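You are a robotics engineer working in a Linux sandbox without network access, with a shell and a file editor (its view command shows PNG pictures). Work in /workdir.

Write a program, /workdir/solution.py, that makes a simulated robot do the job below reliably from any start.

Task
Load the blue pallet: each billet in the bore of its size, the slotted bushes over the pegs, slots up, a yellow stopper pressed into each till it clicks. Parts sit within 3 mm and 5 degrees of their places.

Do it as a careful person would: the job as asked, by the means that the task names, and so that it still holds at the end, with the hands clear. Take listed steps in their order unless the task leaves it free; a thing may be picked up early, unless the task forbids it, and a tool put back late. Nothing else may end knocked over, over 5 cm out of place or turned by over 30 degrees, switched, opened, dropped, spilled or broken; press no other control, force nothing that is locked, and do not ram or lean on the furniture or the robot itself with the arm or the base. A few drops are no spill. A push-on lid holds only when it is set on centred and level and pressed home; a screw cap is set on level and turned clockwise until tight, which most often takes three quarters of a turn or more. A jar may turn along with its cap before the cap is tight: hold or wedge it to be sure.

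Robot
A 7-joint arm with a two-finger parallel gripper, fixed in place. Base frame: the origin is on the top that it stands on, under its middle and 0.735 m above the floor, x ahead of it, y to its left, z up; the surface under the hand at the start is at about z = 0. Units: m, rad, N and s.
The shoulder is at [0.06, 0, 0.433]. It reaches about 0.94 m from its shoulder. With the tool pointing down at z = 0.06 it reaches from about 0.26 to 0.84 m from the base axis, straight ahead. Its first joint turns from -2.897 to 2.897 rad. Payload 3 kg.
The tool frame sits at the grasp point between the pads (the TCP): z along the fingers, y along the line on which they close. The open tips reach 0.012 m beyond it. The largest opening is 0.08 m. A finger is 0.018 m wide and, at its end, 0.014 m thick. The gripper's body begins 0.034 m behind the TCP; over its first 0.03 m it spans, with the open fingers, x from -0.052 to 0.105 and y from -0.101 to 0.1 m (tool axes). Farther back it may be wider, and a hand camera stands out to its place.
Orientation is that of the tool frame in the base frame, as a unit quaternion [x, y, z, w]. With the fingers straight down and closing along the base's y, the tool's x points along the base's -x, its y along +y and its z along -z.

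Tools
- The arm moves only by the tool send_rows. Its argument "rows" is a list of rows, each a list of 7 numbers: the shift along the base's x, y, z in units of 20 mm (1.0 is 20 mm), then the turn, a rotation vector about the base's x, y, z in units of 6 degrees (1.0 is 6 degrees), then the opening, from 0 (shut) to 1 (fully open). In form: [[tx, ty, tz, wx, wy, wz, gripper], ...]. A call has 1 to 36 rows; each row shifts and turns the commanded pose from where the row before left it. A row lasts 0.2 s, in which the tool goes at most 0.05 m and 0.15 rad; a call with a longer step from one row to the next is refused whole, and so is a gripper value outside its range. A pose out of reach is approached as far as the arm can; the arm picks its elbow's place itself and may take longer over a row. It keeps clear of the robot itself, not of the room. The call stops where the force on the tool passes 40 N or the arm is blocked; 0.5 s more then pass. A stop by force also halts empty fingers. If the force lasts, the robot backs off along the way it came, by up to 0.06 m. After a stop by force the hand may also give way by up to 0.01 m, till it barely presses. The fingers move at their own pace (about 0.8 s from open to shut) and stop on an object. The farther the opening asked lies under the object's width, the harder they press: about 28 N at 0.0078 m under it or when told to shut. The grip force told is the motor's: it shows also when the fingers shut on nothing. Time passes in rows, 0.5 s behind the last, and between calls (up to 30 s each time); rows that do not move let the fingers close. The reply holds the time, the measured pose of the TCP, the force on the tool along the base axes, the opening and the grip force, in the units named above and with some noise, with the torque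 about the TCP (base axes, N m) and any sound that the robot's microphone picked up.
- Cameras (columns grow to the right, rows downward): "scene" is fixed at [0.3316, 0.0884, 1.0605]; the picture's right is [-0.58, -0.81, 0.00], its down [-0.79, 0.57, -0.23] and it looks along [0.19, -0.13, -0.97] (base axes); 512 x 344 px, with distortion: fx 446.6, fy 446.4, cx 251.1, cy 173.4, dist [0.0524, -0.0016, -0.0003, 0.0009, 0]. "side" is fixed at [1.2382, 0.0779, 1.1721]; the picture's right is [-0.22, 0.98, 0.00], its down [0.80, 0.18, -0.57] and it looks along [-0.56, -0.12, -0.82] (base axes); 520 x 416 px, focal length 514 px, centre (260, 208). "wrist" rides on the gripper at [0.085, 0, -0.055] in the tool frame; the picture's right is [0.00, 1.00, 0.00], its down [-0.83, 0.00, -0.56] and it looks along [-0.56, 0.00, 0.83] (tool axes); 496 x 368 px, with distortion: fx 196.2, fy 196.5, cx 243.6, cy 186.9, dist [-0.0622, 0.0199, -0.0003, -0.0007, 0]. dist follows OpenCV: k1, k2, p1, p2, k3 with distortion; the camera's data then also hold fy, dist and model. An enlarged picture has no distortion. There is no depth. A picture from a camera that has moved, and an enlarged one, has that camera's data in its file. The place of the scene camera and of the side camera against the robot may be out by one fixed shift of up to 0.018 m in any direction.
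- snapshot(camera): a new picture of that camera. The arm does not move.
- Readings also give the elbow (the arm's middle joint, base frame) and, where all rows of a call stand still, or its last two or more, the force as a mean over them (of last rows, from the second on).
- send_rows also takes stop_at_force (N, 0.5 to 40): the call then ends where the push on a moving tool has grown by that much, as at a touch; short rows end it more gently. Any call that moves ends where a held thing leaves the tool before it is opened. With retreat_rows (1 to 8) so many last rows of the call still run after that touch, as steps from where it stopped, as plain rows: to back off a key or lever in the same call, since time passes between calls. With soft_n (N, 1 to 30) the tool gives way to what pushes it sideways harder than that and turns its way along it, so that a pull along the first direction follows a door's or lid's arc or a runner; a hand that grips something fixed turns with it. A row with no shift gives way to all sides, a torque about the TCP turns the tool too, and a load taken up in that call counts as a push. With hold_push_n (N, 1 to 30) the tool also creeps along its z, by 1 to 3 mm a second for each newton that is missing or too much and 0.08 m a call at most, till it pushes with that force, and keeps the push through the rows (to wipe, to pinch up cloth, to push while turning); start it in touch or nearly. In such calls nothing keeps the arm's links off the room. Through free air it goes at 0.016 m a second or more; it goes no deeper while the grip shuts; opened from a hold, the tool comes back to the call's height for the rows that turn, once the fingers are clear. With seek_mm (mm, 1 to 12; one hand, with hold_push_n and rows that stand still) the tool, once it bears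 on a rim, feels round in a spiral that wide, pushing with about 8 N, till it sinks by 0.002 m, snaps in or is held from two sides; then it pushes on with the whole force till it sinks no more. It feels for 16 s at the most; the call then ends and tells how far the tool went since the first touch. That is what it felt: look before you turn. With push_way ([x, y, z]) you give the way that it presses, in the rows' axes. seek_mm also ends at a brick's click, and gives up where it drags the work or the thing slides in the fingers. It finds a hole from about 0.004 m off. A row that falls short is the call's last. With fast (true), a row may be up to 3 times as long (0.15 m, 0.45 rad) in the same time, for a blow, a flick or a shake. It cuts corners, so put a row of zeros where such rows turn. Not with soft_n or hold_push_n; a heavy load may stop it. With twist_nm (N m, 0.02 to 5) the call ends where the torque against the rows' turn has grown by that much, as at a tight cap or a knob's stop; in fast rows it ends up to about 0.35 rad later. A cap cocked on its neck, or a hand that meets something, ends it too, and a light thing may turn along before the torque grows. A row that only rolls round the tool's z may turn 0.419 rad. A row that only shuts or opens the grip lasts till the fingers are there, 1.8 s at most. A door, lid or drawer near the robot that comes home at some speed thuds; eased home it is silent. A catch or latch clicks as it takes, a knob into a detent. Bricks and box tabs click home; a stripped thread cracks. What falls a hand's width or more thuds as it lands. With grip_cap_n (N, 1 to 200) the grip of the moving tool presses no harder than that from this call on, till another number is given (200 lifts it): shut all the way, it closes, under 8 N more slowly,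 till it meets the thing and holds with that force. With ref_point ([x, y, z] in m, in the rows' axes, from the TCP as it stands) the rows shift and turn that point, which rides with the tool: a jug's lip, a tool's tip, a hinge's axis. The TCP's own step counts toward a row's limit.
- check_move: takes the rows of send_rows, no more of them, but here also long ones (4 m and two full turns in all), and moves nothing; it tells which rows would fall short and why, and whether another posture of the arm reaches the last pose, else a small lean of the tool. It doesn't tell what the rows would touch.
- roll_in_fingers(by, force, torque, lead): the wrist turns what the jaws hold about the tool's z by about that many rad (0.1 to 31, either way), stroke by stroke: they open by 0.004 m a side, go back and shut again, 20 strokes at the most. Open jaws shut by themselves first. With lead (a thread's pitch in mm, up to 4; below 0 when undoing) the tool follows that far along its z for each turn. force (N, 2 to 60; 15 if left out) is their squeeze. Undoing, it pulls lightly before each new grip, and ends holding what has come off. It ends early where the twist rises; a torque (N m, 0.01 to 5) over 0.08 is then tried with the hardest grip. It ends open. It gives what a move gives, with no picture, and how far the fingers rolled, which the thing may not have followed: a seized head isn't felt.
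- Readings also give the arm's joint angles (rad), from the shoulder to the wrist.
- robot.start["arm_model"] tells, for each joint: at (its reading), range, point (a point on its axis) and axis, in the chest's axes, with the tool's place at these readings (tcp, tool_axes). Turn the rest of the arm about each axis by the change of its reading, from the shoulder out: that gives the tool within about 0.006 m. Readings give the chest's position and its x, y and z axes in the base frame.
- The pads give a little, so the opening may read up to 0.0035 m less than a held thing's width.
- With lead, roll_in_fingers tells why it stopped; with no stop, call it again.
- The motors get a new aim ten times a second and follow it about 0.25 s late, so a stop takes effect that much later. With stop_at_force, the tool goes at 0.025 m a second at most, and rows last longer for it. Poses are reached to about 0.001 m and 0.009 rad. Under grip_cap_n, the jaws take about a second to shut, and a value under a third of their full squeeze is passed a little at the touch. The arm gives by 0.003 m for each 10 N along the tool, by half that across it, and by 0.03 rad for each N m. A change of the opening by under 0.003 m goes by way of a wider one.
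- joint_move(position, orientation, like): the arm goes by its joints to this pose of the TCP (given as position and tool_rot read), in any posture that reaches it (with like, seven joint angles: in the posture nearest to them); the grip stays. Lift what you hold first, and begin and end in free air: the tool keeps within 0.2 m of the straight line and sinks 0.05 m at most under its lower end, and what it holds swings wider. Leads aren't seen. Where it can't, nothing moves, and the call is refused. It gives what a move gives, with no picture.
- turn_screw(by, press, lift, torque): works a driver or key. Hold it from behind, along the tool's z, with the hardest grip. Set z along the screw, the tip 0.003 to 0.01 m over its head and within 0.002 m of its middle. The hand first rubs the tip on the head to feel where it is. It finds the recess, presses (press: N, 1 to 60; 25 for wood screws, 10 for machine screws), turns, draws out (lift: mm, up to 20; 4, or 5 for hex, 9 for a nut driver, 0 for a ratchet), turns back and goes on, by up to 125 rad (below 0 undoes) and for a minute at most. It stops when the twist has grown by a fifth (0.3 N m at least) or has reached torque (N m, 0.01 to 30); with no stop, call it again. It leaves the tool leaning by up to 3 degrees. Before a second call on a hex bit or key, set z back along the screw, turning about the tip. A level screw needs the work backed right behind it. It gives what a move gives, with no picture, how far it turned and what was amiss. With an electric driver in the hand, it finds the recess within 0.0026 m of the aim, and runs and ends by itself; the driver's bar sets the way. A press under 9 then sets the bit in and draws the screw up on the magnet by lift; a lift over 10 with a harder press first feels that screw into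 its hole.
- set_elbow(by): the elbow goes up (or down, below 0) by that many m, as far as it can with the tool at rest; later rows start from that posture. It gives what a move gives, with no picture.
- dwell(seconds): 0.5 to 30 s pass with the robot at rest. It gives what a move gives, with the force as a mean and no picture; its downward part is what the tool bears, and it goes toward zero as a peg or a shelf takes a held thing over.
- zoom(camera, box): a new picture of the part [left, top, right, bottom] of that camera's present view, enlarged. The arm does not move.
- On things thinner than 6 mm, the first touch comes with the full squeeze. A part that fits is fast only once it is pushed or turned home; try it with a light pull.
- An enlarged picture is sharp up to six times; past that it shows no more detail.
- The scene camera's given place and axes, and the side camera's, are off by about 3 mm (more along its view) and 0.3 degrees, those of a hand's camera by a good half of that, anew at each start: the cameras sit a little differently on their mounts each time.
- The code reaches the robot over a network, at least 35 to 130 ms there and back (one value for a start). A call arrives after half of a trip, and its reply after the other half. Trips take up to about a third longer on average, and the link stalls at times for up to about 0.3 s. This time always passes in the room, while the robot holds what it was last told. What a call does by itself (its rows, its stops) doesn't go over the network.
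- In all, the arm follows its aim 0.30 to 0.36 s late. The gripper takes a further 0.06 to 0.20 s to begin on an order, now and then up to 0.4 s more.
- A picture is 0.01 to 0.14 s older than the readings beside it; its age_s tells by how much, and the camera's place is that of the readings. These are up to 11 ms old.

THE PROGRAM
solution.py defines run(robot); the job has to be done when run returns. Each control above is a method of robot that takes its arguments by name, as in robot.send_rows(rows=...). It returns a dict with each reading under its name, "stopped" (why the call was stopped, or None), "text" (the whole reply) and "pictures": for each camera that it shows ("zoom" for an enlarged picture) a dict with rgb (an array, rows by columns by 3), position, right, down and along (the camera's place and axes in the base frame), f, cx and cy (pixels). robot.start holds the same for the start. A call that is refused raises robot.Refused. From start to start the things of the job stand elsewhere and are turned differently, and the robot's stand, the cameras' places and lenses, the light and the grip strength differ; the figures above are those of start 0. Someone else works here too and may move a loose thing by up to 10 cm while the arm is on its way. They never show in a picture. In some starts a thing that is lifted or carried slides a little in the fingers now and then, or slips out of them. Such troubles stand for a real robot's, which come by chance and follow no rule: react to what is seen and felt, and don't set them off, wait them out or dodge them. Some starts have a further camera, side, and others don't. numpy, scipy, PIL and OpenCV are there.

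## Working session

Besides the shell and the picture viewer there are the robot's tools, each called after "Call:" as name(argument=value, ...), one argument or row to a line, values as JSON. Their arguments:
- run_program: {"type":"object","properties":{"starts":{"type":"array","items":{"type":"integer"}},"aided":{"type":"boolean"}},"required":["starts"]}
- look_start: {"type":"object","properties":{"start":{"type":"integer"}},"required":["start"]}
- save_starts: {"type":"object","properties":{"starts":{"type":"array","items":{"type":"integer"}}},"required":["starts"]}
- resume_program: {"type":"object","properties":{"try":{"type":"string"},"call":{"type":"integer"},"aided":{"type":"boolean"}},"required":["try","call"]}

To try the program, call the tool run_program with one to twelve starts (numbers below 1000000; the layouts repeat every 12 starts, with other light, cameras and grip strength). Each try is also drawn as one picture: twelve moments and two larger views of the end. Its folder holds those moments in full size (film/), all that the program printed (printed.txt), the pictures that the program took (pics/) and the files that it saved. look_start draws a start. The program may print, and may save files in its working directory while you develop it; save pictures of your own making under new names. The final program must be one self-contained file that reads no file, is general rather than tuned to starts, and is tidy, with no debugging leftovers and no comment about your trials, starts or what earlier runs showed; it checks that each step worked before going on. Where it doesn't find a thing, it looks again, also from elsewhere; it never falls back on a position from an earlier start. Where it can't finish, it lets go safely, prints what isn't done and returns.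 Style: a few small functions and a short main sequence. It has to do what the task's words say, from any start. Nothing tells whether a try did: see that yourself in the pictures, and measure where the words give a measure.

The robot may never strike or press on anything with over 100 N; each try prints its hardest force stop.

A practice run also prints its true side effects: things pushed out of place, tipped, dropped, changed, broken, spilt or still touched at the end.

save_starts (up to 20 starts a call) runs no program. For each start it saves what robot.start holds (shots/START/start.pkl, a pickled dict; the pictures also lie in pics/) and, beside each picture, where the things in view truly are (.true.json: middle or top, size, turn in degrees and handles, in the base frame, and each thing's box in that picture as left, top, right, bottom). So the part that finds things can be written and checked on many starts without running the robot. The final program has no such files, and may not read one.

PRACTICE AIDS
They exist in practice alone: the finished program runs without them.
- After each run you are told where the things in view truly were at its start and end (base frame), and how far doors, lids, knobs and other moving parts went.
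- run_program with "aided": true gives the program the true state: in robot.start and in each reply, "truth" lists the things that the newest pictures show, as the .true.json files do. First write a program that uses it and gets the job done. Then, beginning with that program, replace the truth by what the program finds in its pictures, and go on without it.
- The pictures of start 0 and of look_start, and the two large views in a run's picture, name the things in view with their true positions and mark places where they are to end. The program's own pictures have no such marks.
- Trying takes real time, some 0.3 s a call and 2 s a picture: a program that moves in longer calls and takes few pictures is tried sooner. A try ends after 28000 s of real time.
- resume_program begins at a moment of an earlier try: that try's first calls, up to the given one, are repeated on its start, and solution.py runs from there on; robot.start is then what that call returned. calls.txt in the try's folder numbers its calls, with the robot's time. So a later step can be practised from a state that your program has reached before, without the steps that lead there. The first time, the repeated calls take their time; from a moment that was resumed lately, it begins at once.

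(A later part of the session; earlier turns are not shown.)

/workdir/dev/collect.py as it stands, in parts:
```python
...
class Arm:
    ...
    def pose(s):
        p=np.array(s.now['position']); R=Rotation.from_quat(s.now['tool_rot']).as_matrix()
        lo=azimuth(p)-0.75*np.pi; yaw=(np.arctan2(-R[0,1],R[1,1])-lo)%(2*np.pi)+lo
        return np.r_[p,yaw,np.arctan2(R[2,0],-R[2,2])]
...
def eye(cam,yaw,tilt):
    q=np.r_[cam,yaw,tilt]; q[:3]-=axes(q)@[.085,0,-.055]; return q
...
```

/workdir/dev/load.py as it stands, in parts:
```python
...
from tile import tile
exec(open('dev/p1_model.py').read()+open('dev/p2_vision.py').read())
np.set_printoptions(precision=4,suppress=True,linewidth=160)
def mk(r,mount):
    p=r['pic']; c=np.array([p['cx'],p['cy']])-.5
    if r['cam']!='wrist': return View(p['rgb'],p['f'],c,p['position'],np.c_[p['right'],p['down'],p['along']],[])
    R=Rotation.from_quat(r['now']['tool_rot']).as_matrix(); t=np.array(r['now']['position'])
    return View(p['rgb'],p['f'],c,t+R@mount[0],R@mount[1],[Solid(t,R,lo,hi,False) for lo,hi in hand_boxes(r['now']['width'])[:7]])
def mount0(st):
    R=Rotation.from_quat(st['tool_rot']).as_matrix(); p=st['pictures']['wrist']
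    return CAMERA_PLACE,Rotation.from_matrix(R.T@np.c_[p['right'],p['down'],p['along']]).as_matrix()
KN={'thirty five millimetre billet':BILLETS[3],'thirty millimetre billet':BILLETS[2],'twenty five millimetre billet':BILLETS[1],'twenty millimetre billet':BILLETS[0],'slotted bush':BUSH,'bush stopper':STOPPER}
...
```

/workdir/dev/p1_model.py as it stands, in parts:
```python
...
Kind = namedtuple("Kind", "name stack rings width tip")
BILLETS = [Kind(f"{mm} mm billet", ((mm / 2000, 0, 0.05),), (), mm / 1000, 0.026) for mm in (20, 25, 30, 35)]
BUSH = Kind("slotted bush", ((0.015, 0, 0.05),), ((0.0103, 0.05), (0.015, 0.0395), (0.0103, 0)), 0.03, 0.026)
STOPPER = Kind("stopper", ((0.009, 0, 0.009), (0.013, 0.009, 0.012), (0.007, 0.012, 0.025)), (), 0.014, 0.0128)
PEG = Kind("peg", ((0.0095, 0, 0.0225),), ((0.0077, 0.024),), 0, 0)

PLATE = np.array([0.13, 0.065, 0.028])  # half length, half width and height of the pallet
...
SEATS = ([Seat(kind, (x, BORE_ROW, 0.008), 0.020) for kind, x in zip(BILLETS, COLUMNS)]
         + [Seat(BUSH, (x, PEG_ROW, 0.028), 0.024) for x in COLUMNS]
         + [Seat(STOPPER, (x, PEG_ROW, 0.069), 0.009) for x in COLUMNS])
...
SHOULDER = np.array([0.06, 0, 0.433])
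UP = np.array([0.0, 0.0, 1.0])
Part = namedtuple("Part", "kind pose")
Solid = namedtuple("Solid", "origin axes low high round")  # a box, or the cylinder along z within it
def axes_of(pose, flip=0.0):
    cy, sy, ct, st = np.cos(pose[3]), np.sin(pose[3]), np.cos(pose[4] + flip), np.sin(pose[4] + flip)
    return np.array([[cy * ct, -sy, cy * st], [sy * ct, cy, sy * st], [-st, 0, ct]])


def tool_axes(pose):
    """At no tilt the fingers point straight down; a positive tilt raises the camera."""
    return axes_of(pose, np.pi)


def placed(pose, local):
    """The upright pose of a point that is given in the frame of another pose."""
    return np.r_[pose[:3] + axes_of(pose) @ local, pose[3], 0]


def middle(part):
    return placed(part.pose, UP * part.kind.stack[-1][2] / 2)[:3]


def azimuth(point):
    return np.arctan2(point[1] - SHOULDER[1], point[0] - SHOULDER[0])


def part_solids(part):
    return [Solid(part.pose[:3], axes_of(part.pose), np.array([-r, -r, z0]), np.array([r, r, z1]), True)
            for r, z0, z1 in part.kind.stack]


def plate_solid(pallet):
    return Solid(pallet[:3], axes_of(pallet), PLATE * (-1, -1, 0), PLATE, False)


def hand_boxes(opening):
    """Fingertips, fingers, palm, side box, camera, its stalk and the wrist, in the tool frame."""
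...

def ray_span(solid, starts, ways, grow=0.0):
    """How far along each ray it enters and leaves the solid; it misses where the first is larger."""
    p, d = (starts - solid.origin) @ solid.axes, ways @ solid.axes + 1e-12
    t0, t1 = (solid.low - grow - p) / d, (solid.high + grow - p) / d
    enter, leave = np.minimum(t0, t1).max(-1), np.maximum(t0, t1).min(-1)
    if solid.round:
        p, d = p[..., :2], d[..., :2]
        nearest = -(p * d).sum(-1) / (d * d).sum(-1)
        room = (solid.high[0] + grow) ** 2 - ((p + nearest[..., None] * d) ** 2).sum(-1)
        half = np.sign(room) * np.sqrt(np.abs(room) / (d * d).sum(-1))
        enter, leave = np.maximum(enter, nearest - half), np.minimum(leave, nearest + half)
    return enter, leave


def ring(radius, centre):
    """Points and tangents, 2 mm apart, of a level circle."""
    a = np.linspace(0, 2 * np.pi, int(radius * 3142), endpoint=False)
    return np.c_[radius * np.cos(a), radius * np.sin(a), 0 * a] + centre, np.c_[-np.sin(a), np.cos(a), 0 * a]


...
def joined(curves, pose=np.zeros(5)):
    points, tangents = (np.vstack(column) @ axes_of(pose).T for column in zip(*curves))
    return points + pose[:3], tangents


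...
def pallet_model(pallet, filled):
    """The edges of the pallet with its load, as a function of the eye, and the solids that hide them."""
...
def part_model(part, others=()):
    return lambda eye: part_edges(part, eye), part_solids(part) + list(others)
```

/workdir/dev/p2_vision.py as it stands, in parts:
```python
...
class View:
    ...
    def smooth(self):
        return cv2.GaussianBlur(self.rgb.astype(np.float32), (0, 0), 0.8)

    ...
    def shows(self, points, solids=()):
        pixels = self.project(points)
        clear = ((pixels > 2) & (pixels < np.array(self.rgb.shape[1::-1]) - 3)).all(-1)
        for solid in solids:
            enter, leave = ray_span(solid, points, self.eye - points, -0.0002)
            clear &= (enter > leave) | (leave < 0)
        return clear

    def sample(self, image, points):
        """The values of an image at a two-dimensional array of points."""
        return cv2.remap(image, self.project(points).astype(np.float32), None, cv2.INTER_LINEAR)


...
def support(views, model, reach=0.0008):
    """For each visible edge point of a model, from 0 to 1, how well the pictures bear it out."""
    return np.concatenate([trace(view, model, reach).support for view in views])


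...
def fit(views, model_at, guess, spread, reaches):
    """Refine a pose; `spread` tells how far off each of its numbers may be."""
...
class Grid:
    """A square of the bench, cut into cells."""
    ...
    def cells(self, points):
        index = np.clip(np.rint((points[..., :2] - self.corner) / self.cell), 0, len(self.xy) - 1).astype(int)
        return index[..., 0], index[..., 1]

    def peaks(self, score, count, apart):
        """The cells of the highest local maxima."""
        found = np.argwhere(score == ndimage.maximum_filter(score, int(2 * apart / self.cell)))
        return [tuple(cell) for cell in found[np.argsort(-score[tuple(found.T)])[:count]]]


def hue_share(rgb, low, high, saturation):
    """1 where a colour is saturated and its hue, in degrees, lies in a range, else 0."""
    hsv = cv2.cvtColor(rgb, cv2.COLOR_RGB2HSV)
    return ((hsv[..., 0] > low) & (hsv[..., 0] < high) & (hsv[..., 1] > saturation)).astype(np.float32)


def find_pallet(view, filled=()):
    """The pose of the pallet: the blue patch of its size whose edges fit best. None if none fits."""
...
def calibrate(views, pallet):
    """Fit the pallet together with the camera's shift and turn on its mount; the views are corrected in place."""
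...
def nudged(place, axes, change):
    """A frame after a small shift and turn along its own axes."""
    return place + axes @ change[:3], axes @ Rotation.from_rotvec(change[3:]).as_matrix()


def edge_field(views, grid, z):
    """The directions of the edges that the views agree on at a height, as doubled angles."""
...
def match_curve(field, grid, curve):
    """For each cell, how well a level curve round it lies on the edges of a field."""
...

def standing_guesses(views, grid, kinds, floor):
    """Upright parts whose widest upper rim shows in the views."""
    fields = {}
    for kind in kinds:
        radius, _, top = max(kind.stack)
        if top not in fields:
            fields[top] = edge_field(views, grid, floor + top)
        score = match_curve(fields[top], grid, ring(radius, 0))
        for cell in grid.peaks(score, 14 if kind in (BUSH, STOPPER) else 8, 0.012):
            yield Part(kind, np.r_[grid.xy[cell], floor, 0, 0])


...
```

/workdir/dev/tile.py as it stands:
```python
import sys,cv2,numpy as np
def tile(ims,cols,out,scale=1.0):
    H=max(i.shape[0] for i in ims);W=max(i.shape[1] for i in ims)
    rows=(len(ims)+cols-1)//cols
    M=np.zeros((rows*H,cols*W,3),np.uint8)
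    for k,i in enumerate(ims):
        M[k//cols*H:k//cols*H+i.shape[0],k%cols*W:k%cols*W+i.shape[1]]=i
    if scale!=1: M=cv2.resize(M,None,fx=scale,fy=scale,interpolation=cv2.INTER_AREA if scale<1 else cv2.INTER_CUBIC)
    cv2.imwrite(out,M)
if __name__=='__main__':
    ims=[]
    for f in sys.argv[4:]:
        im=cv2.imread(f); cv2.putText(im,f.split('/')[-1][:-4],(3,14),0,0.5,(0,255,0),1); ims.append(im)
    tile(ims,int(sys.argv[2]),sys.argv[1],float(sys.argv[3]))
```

View /workdir/dev/a.png

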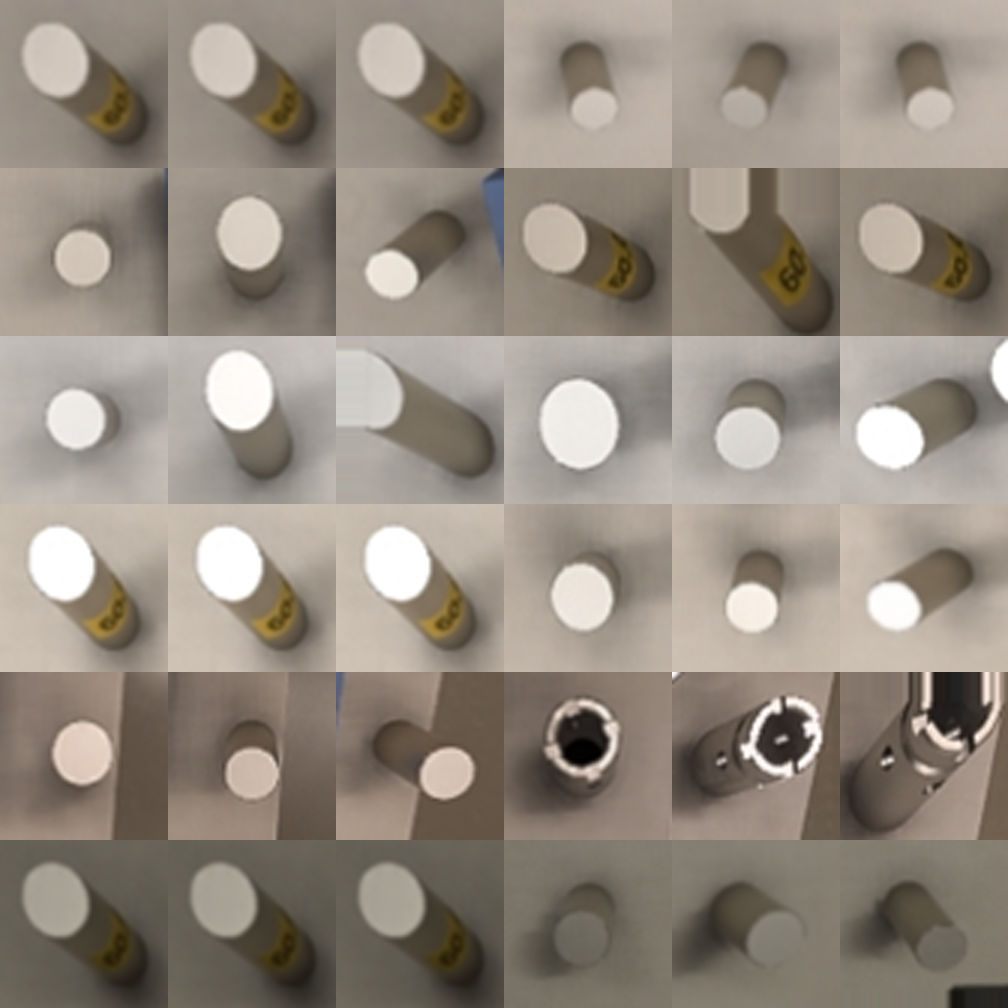

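```bash
cd /workdir; python3 - <<'E'
import re
s=open('dev/p2_vision.py').read()
i=s.index('def standing_guesses')
s=s[:i]+'''def standing_guesses(views, grid, pallet):
    """Upright parts beside the pallet whose widest upper rim shows in the views."""
    beside = distance(plate_solid(pallet), grid.points(pallet[2])) > 0.005
    fields = {top: edge_field(views, grid, pallet[2] + top) for top in {max(kind.stack)[2] for kind in KINDS}}
    for kind in KINDS:
        radius, _, top = max(kind.stack)
        for cell in grid.peaks(match_curve(fields[top], grid, ring(radius, 0)) * beside, 16, 0.012):
            yield Part(kind, np.r_[grid.xy[cell], pallet[2], 0, 0])


def surface_colours(views, part, others, circles):
    """For each view, the colours on circles (radius, height) of a part's surface where they show."""
    points = joined([ring(radius, UP * z) for radius, z in circles], part.pose)[0]
    shown = [(view, points[view.shows(points, part_solids(part) + others + view.blinds)]) for view in views]
    return [view.sample(view.smooth, seen[None]) for view, seen in shown if len(seen) > 8]


def looks_right(views, part, others):
    """A stopper is yellow. The other parts are bare metal with no label, and only a bush has an open end."""
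    radius, _, top = part.kind.stack[-1]
    if part.kind is STOPPER:
        colours = surface_colours(views, part, others, ((0.004, top), (0.01, 0.012), (0.005, 0)))
        return bool(colours) and np.median([hue_share(c, 30, 65, 0.55).mean() for c in colours]) > 0.6
    sides = surface_colours(views, part, others, [(radius, z) for z in np.linspace(0.1, 0.9, 9) * top])
    ends = surface_colours(views, part, others, [(share * radius, z) for share in (0.4, 0.75) for z in (0, top)])
    coloured = [hue_share(c, -1, 90, 0.6).mean() for c in sides + ends]
    open_end = [c.mean(-1).std() / c.mean() > 0.15 for c in ends]
    return max(coloured, default=0) < 0.06 and not (ends and (np.mean(open_end) > 0.5) != (part.kind is BUSH))


Sighting = namedtuple("Sighting", "part support evidence")


def refine(views, part, others, reaches):
    """Fit a part where it rests. The evidence, unlike the mean support, grows with each edge that is seen."""
    views = [view for view in views if view.shows(middle(part))]
    if not views:
        return Sighting(part, 0, 0)
    spread = (0.005, 0.005, 0, 0.2 if 0.1 < part.pose[4] < 3 else 0, 0)
    part = Part(part.kind, fit(views, lambda p: part_model(Part(part.kind, p), others), part.pose, spread, reaches))
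    held = support(views, part_model(part, others))
    if len(held) < 25 or not looks_right(views, part, others):
        return Sighting(part, 0, 0)
    return Sighting(part, held.mean(), (held - 0.4).sum() / len(views) ** 0.5)


def find_parts(views, pallet, filled):
    """The loose parts: the best sightings that don't overlap, and no more of a kind than are still wanted."""
    others, parts = pallet_model(pallet, filled)[1], []
    wanted = [seat.kind for seat in SEATS if seat not in filled]
    guesses = standing_guesses(views, Grid(pallet, 0.55, 0.0015), pallet)
    sightings = [refine(views, guess, others, (0.003, 0.002, 0.001)) for guess in guesses]
    for part, held, _ in sorted(sightings, key=lambda sighting: -sighting.evidence):
        apart = all(np.linalg.norm(middle(part) - middle(other)) > 0.02 for other in parts)
        if held > 0.5 and apart and part.kind in wanted:
            wanted.remove(part.kind)
            parts.append(part)
    return parts


def backdrop(view):
    """1 on the wide, even areas of a picture, which are bench or floor, and 0 on the things in front of them."""
    slope = np.hypot(*view.slopes).max(-1) / (view.smooth.mean(-1) + 20)
    labels, _ = ndimage.label(ndimage.binary_erosion(slope < 0.025, border_value=1))
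    wide = np.bincount(labels.ravel()) > 0.05 * labels.size
    return ndimage.binary_dilation(wide[labels] & (labels > 0), iterations=2).astype(np.float32)


def clutter_heights(views, grid, floor):
    """How high things may stand on each cell: up to where some view sees the backdrop past them."""
    heights, covered = np.full(grid.xy.shape[:2], floor), True
    backdrops = [backdrop(view) for view in views]
    for z in floor + np.arange(0.01, 0.2, 0.01):
        covered &= np.max([view.sample(b, grid.points(z)) for view, b in zip(views, backdrops)], 0) < 0.5
        heights[covered] = z + 0.005
    return heights
'''
open('dev/p2_vision.py','w').write(s)
s=open('dev/p1_model.py').read()
s=s.replace('''PEG = Kind(''','''KINDS = BILLETS + [BUSH, STOPPER]
PEG = Kind(''')
s=s.replace('''def ray_span(''','''def distance(solid, points):
    """The gap from points to a solid, along the axis of the solid on which it is largest."""
    local = (points - solid.origin) @ solid.axes
    gaps = np.maximum(solid.low - local, local - solid.high)
    across = np.hypot(local[..., 0], local[..., 1]) - solid.high[0] if solid.round else gaps[..., :2].max(-1)
    return np.maximum(across, gaps[..., 2])


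def ray_span(''')
open('dev/p1_model.py','w').write(s)
E
cat > dev/t1.py <<'E'
exec(open('dev/load.py').read())
ims=[]
for f in sorted(glob.glob('runs/011_*/survey.pkl')):
    D=pickle.load(open(f,'rb')); m=mount0(D['start']); rec=D['rec']
    cal=[mk(r,m) for r in rec if r['tag']=='cal']
    P2,e=calibrate(cal,find_pallet(cal[0])); m=nudged(*m,e)
    V=[mk(r,m) for r in rec if r['tag']=='survey']
    T=[(KN[x['name']],np.array(x['centre'])) for r in rec+[dict(truth=D['start']['truth'])] for x in r['truth'] or [] if x['name'] in KN]
    t=time.time(); out=[]
    for g in standing_guesses(V,Grid(P2,0.55,0.0015),P2):
        p,q,ev=refine(V,g,pallet_model(P2,())[1],(0.003,0.002,0.001))
        k,c=min(T,key=lambda x:np.linalg.norm(x[1][:2]-p.pose[:2])); d=np.linalg.norm(c[:2]-p.pose[:2])
        out.append((k is p.kind and d<0.004,d<0.02,p.kind.name[:4],round(float(q),2),round(float(ev)),round(float(d*1000),1),np.round(p.pose[:2],2).tolist()))
    print(f,'%.1fs true'%(time.time()-t),len([o for o in out if o[0]]),[o[2:5] for o in out if o[0]])
    print('  wrongkind',[o[2:5] for o in sorted(out,key=lambda o:-o[3]) if not o[0] and o[1]][:6])
    print('  false',[o[2:5]+(o[6],) for o in sorted(out,key=lambda o:-o[3]) if not o[1]][:3])
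    g=Grid(P2,0.55,0.004); t=time.time(); H=clutter_heights(V,g,P2[2])
    ims.append(cv2.applyColorMap(np.clip(H/0.2*255,0,255).astype(np.uint8),cv2.COLORMAP_JET)[::-1,::-1])
    print([ (j['point'],) for j in D['start']['arm_model']['joints']][1] if 'joints' in D['start']['arm_model'] else str(D['start']['arm_model'])[:300])
tile(ims,3,'dev/a.png',2)
E
python3 dev/t1.py
```

```text
runs/011_start0/survey.pkl 3.6s true 12 [('20 m', 0.74, 66), ('25 m', 0.77, 57), ('30 m', 0.78, 90), ('35 m', 0.81, 118), ('slot', 0.73, 118), ('slot', 0.7, 108), ('slot', 0.75, 121), ('slot', 0.72, 138), ('stop', 0.78, 59), ('stop', 0.76, 80), ('stop', 0.72, 71), ('stop', 0.72, 61)]
  wrongkind [('25 m', 0.68, 60), ('20 m', 0.66, 36), ('30 m', 0.65, 66), ('25 m', 0.51, 24), ('25 m', 0.38, -6), ('20 m', 0.34, -12)]
  false [('35 m', 0.47, 9, [0.74, -0.46]), ('30 m', 0.44, 5, [0.74, -0.46]), ('35 m', 0.34, -11, [0.99, -0.32])]
{'at': [-0.68609, -0.04747, -0.00175, 2.50175, -0.00017, 0.68731, -0.68818], 'range': [[-2.86234, 2.86234], [-1.72788, 1.72788], [-2.86234, 2.86234], [0.10472, 3.03687], [-2.86234, 2.86234], [-0.57596, 3.12414], [-3.64774, 2.07694]], 'point': [[0.06, 0.0, 0.0], [0.06, 0.0, 0.0], [0.0484, 0.0095, 0.3
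runs/011_start1/survey.pkl 4.0s true 12 [('20 m', 0.81, 91), ('25 m', 0.77, 99), ('30 m', 0.84, 76), ('35 m', 0.77, 98), ('slot', 0.75, 124), ('slot', 0.71, 109), ('slot', 0.73, 136), ('slot', 0.74, 122), ('stop', 0.76, 97), ('stop', 0.73, 72), ('stop', 0.7, 67), ('stop', 0.7, 75)]
  wrongkind [('25 m', 0.65, 39), ('20 m', 0.63, 56), ('30 m', 0.63, 56), ('25 m', 0.58, 43), ('35 m', 0.58, 34), ('20 m', 0.53, 26)]
  false [('20 m', 0.43, 4, [0.11, -0.56]), ('slot', 0.41, 1, [0.04, -0.67]), ('20 m', 0.38, -2, [-0.08, -0.42])]
{'at': [-1.28578, 0.05672, -0.00349, 2.47662, 0.00052, 0.60825, -1.28962], 'range': [[-2.86234, 2.86234], [-1.72788, 1.72788], [-2.86234, 2.86234], [0.10472, 3.03687], [-2.86234, 2.86234], [-0.57596, 3.12414], [-3.64774, 2.07694]], 'point': [[0.06, 0.0, 0.0], [0.06, 0.0, 0.0], [0.065, -0.0172, 0.315
runs/011_start10/survey.pkl 3.8s true 12 [('20 m', 0.73, 65), ('25 m', 0.84, 114), ('30 m', 0.85, 107), ('35 m', 0.84, 116), ('slot', 0.73, 132), ('slot', 0.71, 97), ('slot', 0.62, 55), ('slot', 0.71, 108), ('stop', 0.82, 95), ('stop', 0.77, 81), ('stop', 0.78, 83), ('stop', 0.73, 90)]
  wrongkind [('25 m', 0.67, 58), ('30 m', 0.65, 61), ('20 m', 0.63, 54), ('35 m', 0.56, 42), ('slot', 0.52, 49), ('20 m', 0.51, 15)]
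  false [('slot', 0.46, 10, [0.4, -0.45]), ('30 m', 0.35, -8, [0.9, -0.29]), ('25 m', 0.34, -10, [0.9, -0.29])]
{'at': [0.23667, -0.20403, 0.0356, 2.59478, 0.01065, 0.75084, 0.26389], 'range': [[-2.86234, 2.86234], [-1.72788, 1.72788], [-2.86234, 2.86234], [0.10472, 3.03687], [-2.86234, 2.86234], [-0.57596, 3.12414], [-3.64774, 2.07694]], 'point': [[0.06, 0.0, 0.0], [0.06, 0.0, 0.0], [-0.0022, -0.015, 0.3095]
runs/011_start3/survey.pkl 3.8s true 12 [('20 m', 0.8, 68), ('25 m', 0.78, 83), ('30 m', 0.8, 102), ('35 m', 0.83, 81), ('slot', 0.69, 103), ('slot', 0.65, 96), ('slot', 0.7, 124), ('slot', 0.66, 92), ('stop', 0.78, 83), ('stop', 0.73, 81), ('stop', 0.66, 40), ('stop', 0.66, 69)]
  wrongkind [('25 m', 0.63, 54), ('30 m', 0.61, 36), ('20 m', 0.6, 39), ('slot', 0.5, 36), ('20 m', 0.39, -1), ('25 m', 0.38, -2)]
  false [('30 m', 0.4, 0, [0.93, 0.47]), ('35 m', 0.4, 0, [0.84, 0.2]), ('30 m', 0.39, -1, [0.84, 0.2])]
{'at': [1.13464, 0.00855, 0.00279, 2.31151, 0.0, 0.82153, 1.13743], 'range': [[-2.86234, 2.86234], [-1.72788, 1.72788], [-2.86234, 2.86234], [0.10472, 3.03687], [-2.86234, 2.86234], [-0.57596, 3.12414], [-3.64774, 2.07694]], 'point': [[0.06, 0.0, 0.0], [0.06, 0.0, 0.0], [0.0611, 0.0024, 0.316], [0.0
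runs/011_start6/survey.pkl 3.9s true 12 [('20 m', 0.73, 71), ('25 m', 0.84, 96), ('30 m', 0.71, 53), ('35 m', 0.79, 101), ('slot', 0.7, 128), ('slot', 0.69, 90), ('slot', 0.67, 68), ('slot', 0.7, 129), ('stop', 0.81, 82), ('stop', 0.81, 90), ('stop', 0.76, 96), ('stop', 0.81, 89)]
  wrongkind [('30 m', 0.66, 62), ('20 m', 0.62, 43), ('slot', 0.57, 59), ('20 m', 0.55, 37), ('25 m', 0.52, 18), ('35 m', 0.5, 19)]
  false [('slot', 0.42, 5, [0.2, 0.03]), ('slot', 0.41, 1, [0.1, -0.19]), ('slot', 0.39, -3, [0.29, -0.3])]
{'at': [-0.32603, -0.02409, -0.0014, 2.54277, 0.0, 0.62291, -0.32795], 'range': [[-2.86234, 2.86234], [-1.72788, 1.72788], [-2.86234, 2.86234], [0.10472, 3.03687], [-2.86234, 2.86234], [-0.57596, 3.12414], [-3.64774, 2.07694]], 'point': [[0.06, 0.0, 0.0], [0.06, 0.0, 0.0], [0.0528, 0.0024, 0.3159], 
runs/011_start9/survey.pkl 4.0s true 12 [('20 m', 0.66, 62), ('25 m', 0.71, 68), ('30 m', 0.72, 67), ('35 m', 0.82, 110), ('slot', 0.71, 92), ('slot', 0.68, 117), ('slot', 0.67, 96), ('slot', 0.0, 0), ('stop', 0.71, 49), ('stop', 0.71, 84), ('stop', 0.68, 61), ('stop', 0.73, 87)]
  wrongkind [('30 m', 0.64, 57), ('25 m', 0.6, 38), ('20 m', 0.59, 37), ('35 m', 0.48, 19), ('30 m', 0.45, 12), ('25 m', 0.39, -2)]
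  false [('slot', 0.3, -19, [0.74, -0.46]), ('slot', 0.25, -22, [0.5, -0.45]), ('25 m', 0.22, -28, [1.02, -0.32])]
{'at': [-0.40404, 0.01955, -0.01588, 2.45725, 0.00052, 0.6648, -0.4208], 'range': [[-2.86234, 2.86234], [-1.72788, 1.72788], [-2.86234, 2.86234], [0.10472, 3.03687], [-2.86234, 2.86234], [-0.57596, 3.12414], [-3.64774, 2.07694]], 'point': [[0.06, 0.0, 0.0], [0.06, 0.0, 0.0], [0.0657, -0.0024, 0.316]
```

View /workdir/dev/a.png

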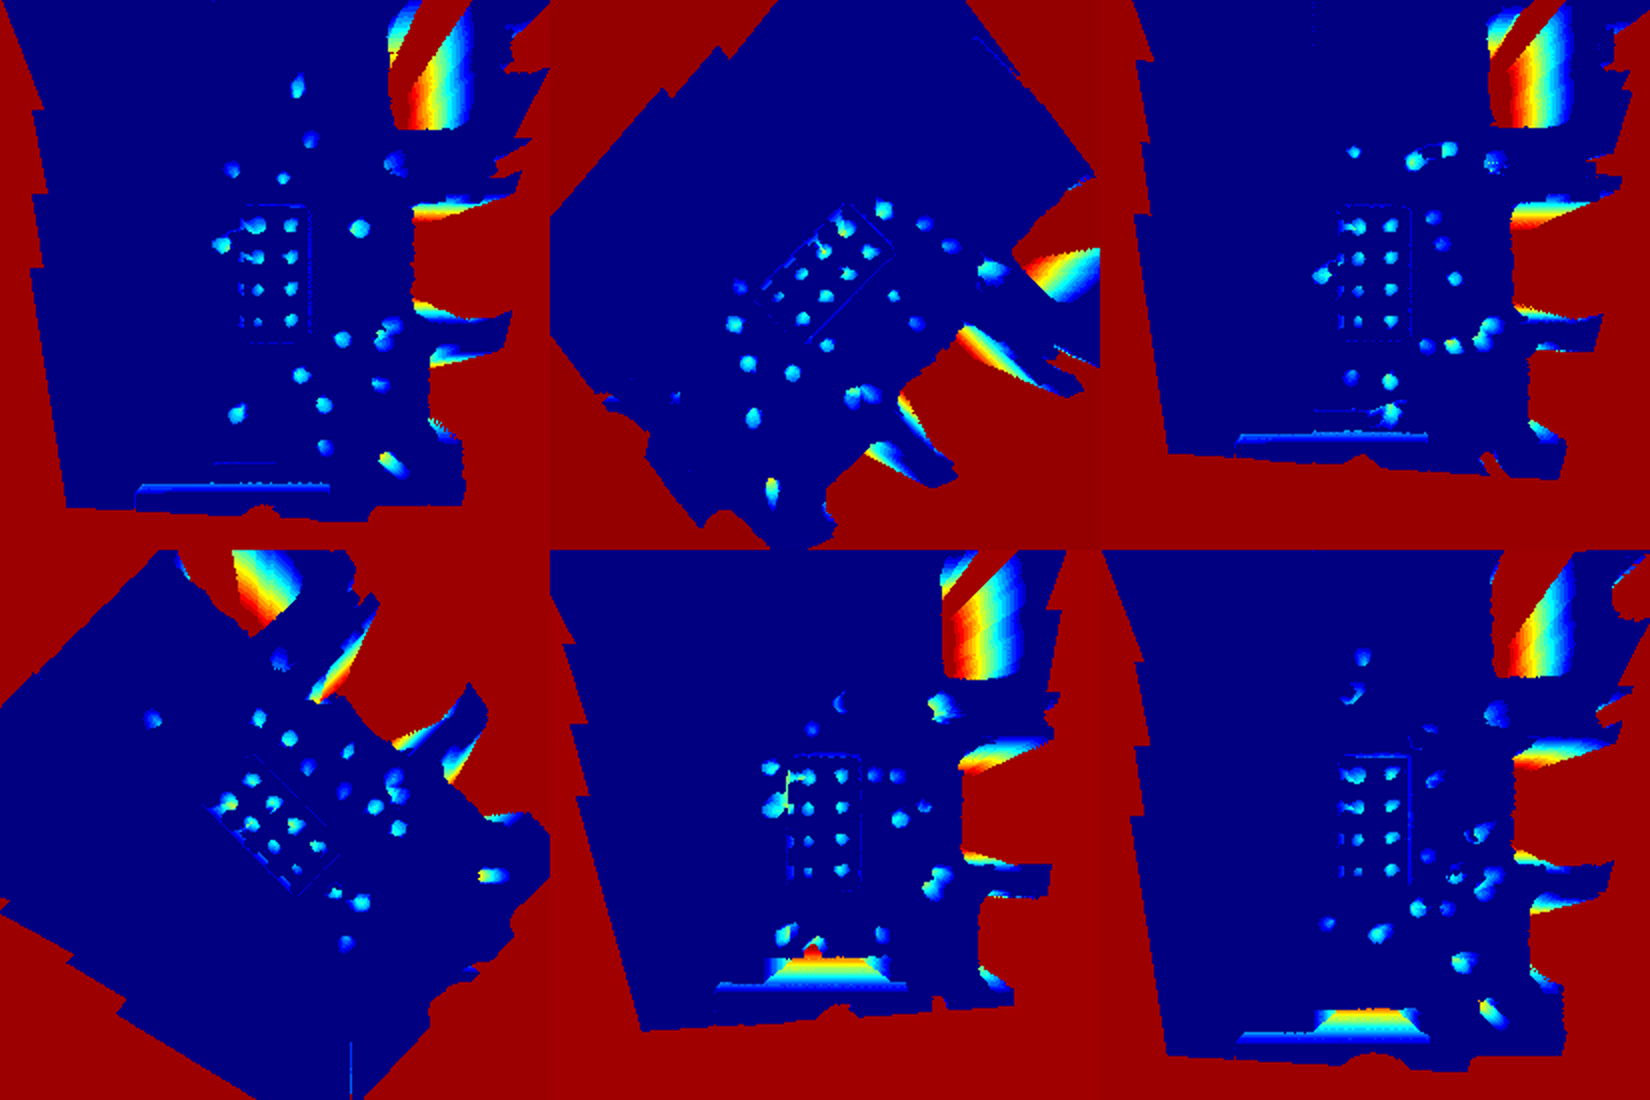

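```bash
cd /workdir; cat > dev/t2.py <<'E'
exec(open('dev/load.py').read())
ims=[]
for f in sorted(glob.glob('runs/011_*/survey.pkl')):
    D=pickle.load(open(f,'rb')); m=mount0(D['start']); rec=D['rec']
    cal=[mk(r,m) for r in rec if r['tag']=='cal']
    P2,e=calibrate(cal,find_pallet(cal[0])); m=nudged(*m,e)
    V=[mk(r,m) for r in rec if r['tag']=='survey']
    print(f,'median slope',[round(float(np.median(np.hypot(*v.slopes).max(-1)/(v.smooth.mean(-1)+20))),4) for v in V])
    T={(x['name'],tuple(np.round(x['centre'],2))):(KN[x['name']],np.array(x['centre'])) for r in rec+[dict(truth=D['start']['truth'])] for x in r['truth'] or [] if x['name'] in KN}.values()
    o=pallet_model(P2,())[1]
    for k,c in T:
        if k is STOPPER: continue
        p=refine(V,Part(k,np.r_[c[:2],P2[2],0,0]),o,(.002,.001)).part
        radius,_,top=k.stack[-1]
        sides = surface_colours(V, p, o, [(radius, z) for z in np.linspace(0.1, 0.9, 9) * top])
        ends = surface_colours(V, p, o, [(share * radius, z) for share in (0.4, 0.75) for z in (0, top)])
        col=[round(float(hue_share(c, -1, 90, 0.6).mean()),2) for c in sides]; oe=[float(c.mean(-1).std() / c.mean()) for c in ends]
        print('  %s %.2f-%.2f'%(k.name[:2],min(oe),max(oe)),col if max(col)>0 else '',end='')
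    print()
E
python3 dev/t2.py; python3 - <<'E'
import pickle
for s in (0,1,5,13): 
    d=pickle.load(open(f'/workdir/shots/{s}/start.pkl','rb')); print(d['chest position'],d['arm_model']['point'][:2],d['position'],[k for k in d['pictures']])
E
```

```text
runs/011_start0/survey.pkl median slope [0.0058, 0.0057, 0.0055, 0.0048, 0.0049, 0.006, 0.0064, 0.0062]
  35 0.00-0.01   30 0.00-0.01   25 0.01-0.02   20 0.01-0.02   sl 0.35-0.54   sl 0.42-0.54   sl 0.39-0.61   sl 0.41-0.51 
runs/011_start1/survey.pkl median slope [0.0062, 0.0063, 0.0062, 0.0051, 0.0055, 0.0068, 0.0062, 0.0064]
  35 0.00-0.01   30 0.02-0.02   25 0.01-0.03   20 0.01-0.05   sl 0.41-0.61   sl 0.44-0.53   sl 0.35-0.57   sl 0.40-0.53 
runs/011_start10/survey.pkl median slope [0.0064, 0.0062, 0.0054, 0.004, 0.0039, 0.0061, 0.0064, 0.0073]
  35 0.00-0.01   30 0.00-0.01   25 0.00-0.01   20 0.01-0.02   sl 0.44-0.53   sl 0.44-0.68   sl 0.36-0.50   sl 0.30-0.57 
runs/011_start3/survey.pkl median slope [0.0055, 0.0055, 0.0056, 0.0046, 0.0051, 0.0066, 0.0069, 0.0066]
  35 0.00-0.00   30 0.00-0.01   25 0.01-0.02   20 0.01-0.03   sl 0.39-0.52   sl 0.32-0.38   sl 0.15-0.46   sl 0.39-0.57 
runs/011_start6/survey.pkl median slope [0.0068, 0.0062, 0.0058, 0.0044, 0.0042, 0.0059, 0.0068, 0.0081]
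  35 0.01-0.02   30 0.02-0.02   25 0.01-0.01   20 0.01-0.03   sl 0.48-0.61   sl 0.44-0.61   sl 0.30-0.54   sl 0.47-0.48 
runs/011_start9/survey.pkl median slope [0.0064, 0.0058, 0.0061, 0.0055, 0.0052, 0.0069, 0.0068, 0.0072]
  35 0.03-0.03   30 0.02-0.03   25 0.01-0.03   20 0.02-0.04   sl 0.27-0.51   sl 0.33-0.62   sl 0.40-0.55   sl 0.42-0.57 
[-0.0001, 0.0001, 0.433] [[0.06, 0.0, 0.0], [0.06, 0.0, 0.0]] [0.4177, -0.2936, 0.3011] ['scene', 'wrist', 'side']
[-0.0001, -0.0001, 0.4328] [[0.06, 0.0, 0.0], [0.06, 0.0, 0.0]] [0.1919, -0.4566, 0.2689] ['scene', 'wrist', 'side']
[0.0001, -0.0001, 0.4331] [[0.06, 0.0, 0.0], [0.06, 0.0, 0.0]] [0.5106, 0.1462, 0.2982] ['scene', 'wrist', 'side']
[-0.0001, 0.0002, 0.4332] [[0.06, 0.0, 0.0], [0.06, 0.0, 0.0]] [0.4618, -0.0947, 0.3042] ['scene', 'wrist', 'side']
```

```bash
cd /workdir; python3 - <<'E'
s=open('dev/p2_vision.py').read()
s=s.replace('''    coloured = [hue_share(c, -1, 90, 0.6).mean() for c in sides + ends]
    open_end = [c.mean(-1).std() / c.mean() > 0.15 for c in ends]
    return max(coloured, default=0) < 0.06 and not (ends and (np.mean(open_end) > 0.5) != (part.kind is BUSH))
''','''    if sides and np.median([hue_share(c, 30, 65, 0.55).mean() for c in sides]) > 0.06:
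        return False
    return not ends or (np.median([c.mean(-1).std() / (c.mean() + 1) for c in ends]) > 0.15) == (part.kind is BUSH)
''')
s=s.replace("slope < 0.025,","slope < 3.5 * np.median(slope),")
open('dev/p2_vision.py','w').write(s)
s=open('dev/p1_model.py').read()
s=s.replace('''def placed(pose, local):
    """The upright pose of a point that is given in the frame of another pose."""
    return np.r_[pose[:3] + axes_of(pose) @ local, pose[3], 0]
''','''def placed(pose, local, tilt=0.0):
    """The pose at a point that is given in the frame of another pose, and tilted against it."""
    return np.r_[pose[:3] + axes_of(pose) @ local, pose[3], pose[4] + tilt]


def backed(pose, gap):
    return placed(pose, UP * gap)


def lifted(pose, rise):
    return pose + (0, 0, rise, 0, 0)


def turned(pose, yaw):
    return np.r_[pose[:3], yaw, pose[4]]
''')
open('dev/p1_model.py','w').write(s)
E
cat > dev/p3_plan.py <<'E'


# ---------------------------------------------------------------- planning

STANDOFF = 0.06  # the hand comes in along its own axis from this far
TRAVEL_HEIGHT = 0.16
YAWS = np.radians(np.arange(-90, 181, 15))  # from the azimuth; the last joint allows no more
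TILTS = np.radians([0, 10, 20, 30, 36, 42, 50, 58, 65])
ROBOT_FOOT = [Solid(np.zeros(3), np.eye(3), np.array([-0.15, -0.13, 0.06]), np.array([0.15, 0.13, 0.1]), False),
              Solid(SHOULDER * (1, 1, 0), np.eye(3), np.array([-0.075, -0.075, 0]), np.array([0.075, 0.075, 0.6]), True)]

Grip = namedtuple("Grip", "place tilt")  # the tool in the frame of the part, whose yaw it shares
Plan = namedtuple("Plan", "cost part grip target seat")  # a part goes to the target pose, which may be a seat


@dataclass
class Bench:
    """What is known: the pallet and its filled seats, the loose parts, and the heights of all other things."""
    pallet: np.ndarray
    filled: list
    parts: list = ()
    grid: Grid = None
    clutter: np.ndarray = None

    def solids(self, without=None):
        loose = [solid for part in self.parts if part is not without for solid in part_solids(part)]
        return loose + pallet_model(self.pallet, self.filled)[1]


def tool_on(part_pose, grip):
    return placed(part_pose, grip.place, grip.tilt)


def part_in(tool_pose, grip):
    return placed(tool_pose - (0, 0, 0, 0, grip.tilt), -grip.place)


def raised(pose):
    return lifted(pose, max(TRAVEL_HEIGHT - pose[2], 0))


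def strain(pose):
    """Near 0 in the middle of the arm's range, and over 1 where the elbow or the wrist can't give the pose."""
    ahead = np.array([np.cos(azimuth(pose)), np.sin(azimuth(pose)), 0])
    along = tool_axes(pose)[:, 2]
    outward = np.cross(along, np.cross(ahead, UP))
    wrist = pose[:3] - 0.207 * along - 0.088 * outward / np.linalg.norm(outward) - SHOULDER
    span = np.linalg.norm(wrist)
    corner = np.arccos(np.clip((span ** 2 + 0.3928 ** 2 - 0.3266 ** 2) / (2 * span * 0.3928), -1, 1))
    bend = np.arctan2(along @ ahead, -along[2]) - np.arctan2(wrist[2], wrist @ ahead) + corner - np.pi / 2 + 0.21
    return max(abs(span - 0.472) / 0.243, abs(bend - 1.25) / 1.75)


@lru_cache
def swept_hand(opening):
    """Points on the faces of the hand as it comes in from the standoff, in the tool frame."""
    points = []
    for low, high in hand_boxes(opening):
        low = low - UP * STANDOFF
        steps = [np.linspace(a, b, int((b - a) / 0.008) + 2) for a, b in zip(low, high)]
        lattice = np.stack(np.meshgrid(*steps), -1).reshape(-1, 3)
        points.append(lattice[((lattice == low) | (lattice == high)).any(1)])
    return np.vstack(points)


def pose_cost(bench, pose, opening, solids):
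    """Infinite where the hand can't be; else it grows as the hand comes near things or the end of its reach."""
    worst = max(strain(p) for p in (pose, backed(pose, STANDOFF), raised(backed(pose, STANDOFF))))
    if worst > 1:
        return np.inf
    points = pose[:3] + swept_hand(opening) @ tool_axes(pose).T
    points = points[points[:, 2] < 0.14]
    gaps = np.array([distance(solid, points).min() for solid in solids] + [points[:, 2].min() - bench.pallet[2]])
    if gaps.min() < 0.002:
        return np.inf
    buried = (bench.clutter[bench.grid.cells(points)] + 0.004 - points[:, 2]).max()
    return 2 * (np.maximum(1 - gaps / 0.012, 0) ** 2).sum() + max(buried, 0) / 0.01 + 15 * max(worst - 0.9, 0)


def best_turn(bench, part_pose, grip, opening, without, liked):
    """The cost and the pose of the best yaw for a grip on an upright part; `liked` is the yaw that is preferred."""
    solids = [s for s in bench.solids(without) if np.linalg.norm(s.origin - part_pose[:3]) < 0.3] + ROBOT_FOOT
    poses = [turned(part_pose, azimuth(part_pose) + yaw) for yaw in YAWS]
    costs = [pose_cost(bench, tool_on(p, grip), opening, solids) + 0.08 * abs(p[3] - liked) for p in poses]
    return min(costs), poses[np.argmin(costs)]


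def grips(kind):
    """Ever more tilted grips, deep and shallow, in which the fingertips end at the same height of the part."""
    for tilt in TILTS:
        along = np.array([np.sin(tilt), 0, np.cos(tilt)])
        for shallow in (0, 0.006) if tilt > 0.5 else (0,):
            height = kind.tip + (0.012 - shallow) * along[2] + 0.009 * along[0]
            yield 3 * tilt ** 2 + 100 * shallow, Grip(UP * height + shallow * along, tilt)


def free_spot(bench, part):
    """The roomiest place in easy reach between the pallet and the parts, where there has to be bench."""
    outline = [other.pose[:2] for other in bench.parts] + [bench.pallet[:2]]
    outline += [placed(bench.pallet, PLATE * (x, y, 0))[:2] for x in (-1, 1) for y in (-1, 1)]
    points = bench.grid.points(bench.pallet[2] + 0.01)
    room = ndimage.distance_transform_edt(bench.clutter < bench.pallet[2] + 0.02) * bench.grid.cell
    room = np.min([room] + [distance(solid, points) for solid in bench.solids(part)], 0)
    score = np.minimum(room, 0.06) - 0.1 * np.abs(np.linalg.norm(bench.grid.xy - SHOULDER[:2], axis=-1) - 0.48)
    score[bench.known == 0] = -1
    return np.r_[bench.grid.xy[bench.grid.peaks(score, 1, 0.02)[0]], bench.pallet[2], 0, 0]


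def best_plan(bench, part, target, seat, bound):
    """The cheapest way, under a bound, to bring a part to a target pose in one grip; None if there is none."""
    best = None
    for cost, grip in grips(part.kind):
        if cost < bound and (seat is None or grip.tilt <= part.kind.lean):
            pick_cost, pick = best_turn(bench, part.pose, grip, part.kind.width + 0.016, part, azimuth(part.pose))
            if cost + pick_cost < bound:
                drop_cost, drop = best_turn(bench, target, grip, part.kind.width + 0.008, part, pick[3])
                if cost + pick_cost + drop_cost < bound:
                    bound = cost + pick_cost + drop_cost
                    best = Plan(bound, Part(part.kind, pick), grip, drop, seat)
    return best


def next_plan(bench, seat):
    """The best move towards filling a seat: straight into it, or else to a spot where the grip can be changed."""
    parts, best = [part for part in bench.parts if part.kind is seat.kind], None
    for part in parts:
        best = best_plan(bench, part, placed(bench.pallet, seat.place), seat, best.cost if best else 50) or best
    for part in parts:
        bound = best.cost - 3 if best else 50
        if bound > 0 and part.fresh:
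            best = best_plan(bench, part, free_spot(bench, part), None, bound) or best
    return best
E
cat > dev/t3.py <<'E'
exec(open('dev/load.py').read())
from functools import lru_cache
exec(open('dev/p3_plan.py').read())
D=pickle.load(open('runs/011_start0/survey.pkl','rb'))
for r in D['rec']:
    R=Rotation.from_quat(r['now']['tool_rot']).as_matrix(); p=np.r_[r['now']['position'],np.arctan2(-R[0,1],R[1,1]),np.arctan2(R[2,0],-R[2,2])]
    ahead = np.array([np.cos(azimuth(p)), np.sin(azimuth(p)), 0])
    along = tool_axes(p)[:, 2]
    outward = np.cross(along, np.cross(ahead, UP))
    wrist = p[:3] - 0.207 * along - 0.088 * outward / np.linalg.norm(outward) - SHOULDER
    span = np.linalg.norm(wrist)
    corner = np.arccos(np.clip((span ** 2 + 0.3928 ** 2 - 0.3266 ** 2) / (2 * span * 0.3928), -1, 1))
    print(p,outward,'span %.3f'%span,'pitch %.2f line %.2f corner %.2f'%(np.arctan2(along @ ahead, -along[2]),np.arctan2(wrist[2], wrist @ ahead),corner),r['now']['joint angles'])
print(D['start']['arm_model'])
E
python3 dev/t3.py
```

```text
[ 0.4183 -0.2942  0.3502  0.002  -0.    ] [-0.7729  0.6346 -0.    ] span 0.565 pitch 0.00 line 0.22 corner 0.60 [-0.681, -0.14, -0.007, 2.457, -0.002, 0.824, -0.688]
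[ 0.3631  0.0851  0.3396 -0.0523  0.3519] [-0.9038 -0.2537  0.3266] span 0.472 pitch -0.33 line 0.15 corner 0.75 [-0.257, -0.429, 0.48, 2.674, 0.278, 1.22, 0.061]
[ 0.5088  0.0753  0.338  -0.0517  0.3502] [-0.9264 -0.1554  0.3349] span 0.611 pitch -0.34 line 0.11 corner 0.50 [-0.337, 0.042, 0.48, 2.232, 0.056, 1.213, 0.169]
[ 0.6504  0.0705  0.342  -0.0582  0.297 ] [-0.9495 -0.1134  0.2881] span 0.743 pitch -0.29 line 0.11 corner 0.00 [-0.3, 0.438, 0.471, 1.712, -0.138, 1.332, 0.271]
[ 0.7641  0.0624  0.3619 -0.05    0.056 ] [-0.9945 -0.0881  0.0554] span 0.817 pitch -0.06 line 0.16 corner 0.00 [-0.218, 0.632, 0.414, 1.377, -0.244, 1.241, 0.267]
[ 0.7568 -0.1359  0.3605 -0.0481  0.0421] [-0.9806  0.1913  0.0416] span 0.817 pitch -0.04 line 0.16 corner 0.00 [-0.466, 0.627, 0.374, 1.379, -0.234, 1.222, -0.021]
[ 0.6361 -0.1327  0.3424 -0.0532  0.3015] [-0.9305  0.2143  0.2925] span 0.740 pitch -0.30 line 0.11 corner 0.00 [-0.527, 0.412, 0.361, 1.723, -0.18, 1.337, -0.051]
[ 0.498  -0.121   0.338  -0.0503  0.3477] [-0.9062  0.2504  0.3325] span 0.610 pitch -0.34 line 0.12 corner 0.50 [-0.586, 0.037, 0.346, 2.236, -0.084, 1.215, -0.145]
[ 0.3546 -0.1141  0.3407 -0.0503  0.3477] [-0.8767  0.3396  0.3235] span 0.472 pitch -0.33 line 0.16 corner 0.75 [-0.628, -0.403, 0.311, 2.679, 0.014, 1.18, -0.318]
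[ 0.6008 -0.0275  0.218  -0.051   0.356 ] [-0.9361  0.0476  0.3485] span 0.698 pitch -0.36 line -0.07 corner 0.22 [-0.449, 0.511, 0.424, 1.95, -0.222, 1.093, 0.154]
[ 0.5415 -0.0217  0.231  -1.3554 -0.0028] [-0.999   0.045  -0.0007] span 0.570 pitch 0.00 line 0.01 corner 0.59 [-0.307, 0.169, 0.253, 2.463, -0.091, 0.515, 1.377]
[ 0.54   -0.0294  0.2278  1.4505  0.0002] [-0.9981  0.0611  0.    ] span 0.569 pitch -0.00 line 0.00 corner 0.59 [-0.695, 0.209, 0.607, 2.459, -0.241, 0.524, -1.339]
[ 0.4766 -0.0064  0.22    2.8424  0.3512] [-0.9388  0.0144 -0.3303] span 0.432 pitch 0.34 line 0.02 corner 0.81 [-0.654, 0.091, 0.443, 2.697, -1.395, 0.066, -1.677]
{'at': [-0.68609, -0.04747, -0.00175, 2.50175, -0.00017, 0.68731, -0.68818], 'range': [[-2.86234, 2.86234], [-1.72788, 1.72788], [-2.86234, 2.86234], [0.10472, 3.03687], [-2.86234, 2.86234], [-0.57596, 3.12414], [-3.64774, 2.07694]], 'point': [[0.06, 0.0, 0.0], [0.06, 0.0, 0.0], [0.0484, 0.0095, 0.3157], [0.1121, -0.0428, 0.3196], [0.3496, -0.238, 0.0751], [0.3496, -0.238, 0.0751], [0.4176, -0.2938, -0.0319]], 'axis': [[0.0, 0.0, 1.0], [0.6335, 0.7737, 0.0], [-0.0367, 0.0301, 0.9989], [0.6349, 0.7726, 0.0001], [0.4902, -0.4027, -0.773], [0.6348, 0.7727, 0.0], [0.0, -0.0001, -1.0]], 'slides': [False, False, False, False, False, False, False], 'tcp': [0.4176, -0.2938, -0.1319], 'tool_axes': [[-1.0, -0.0005, 0.0], [-0.0005, 1.0, -0.0001], [0.0, -0.0001, -1.0]]}
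```

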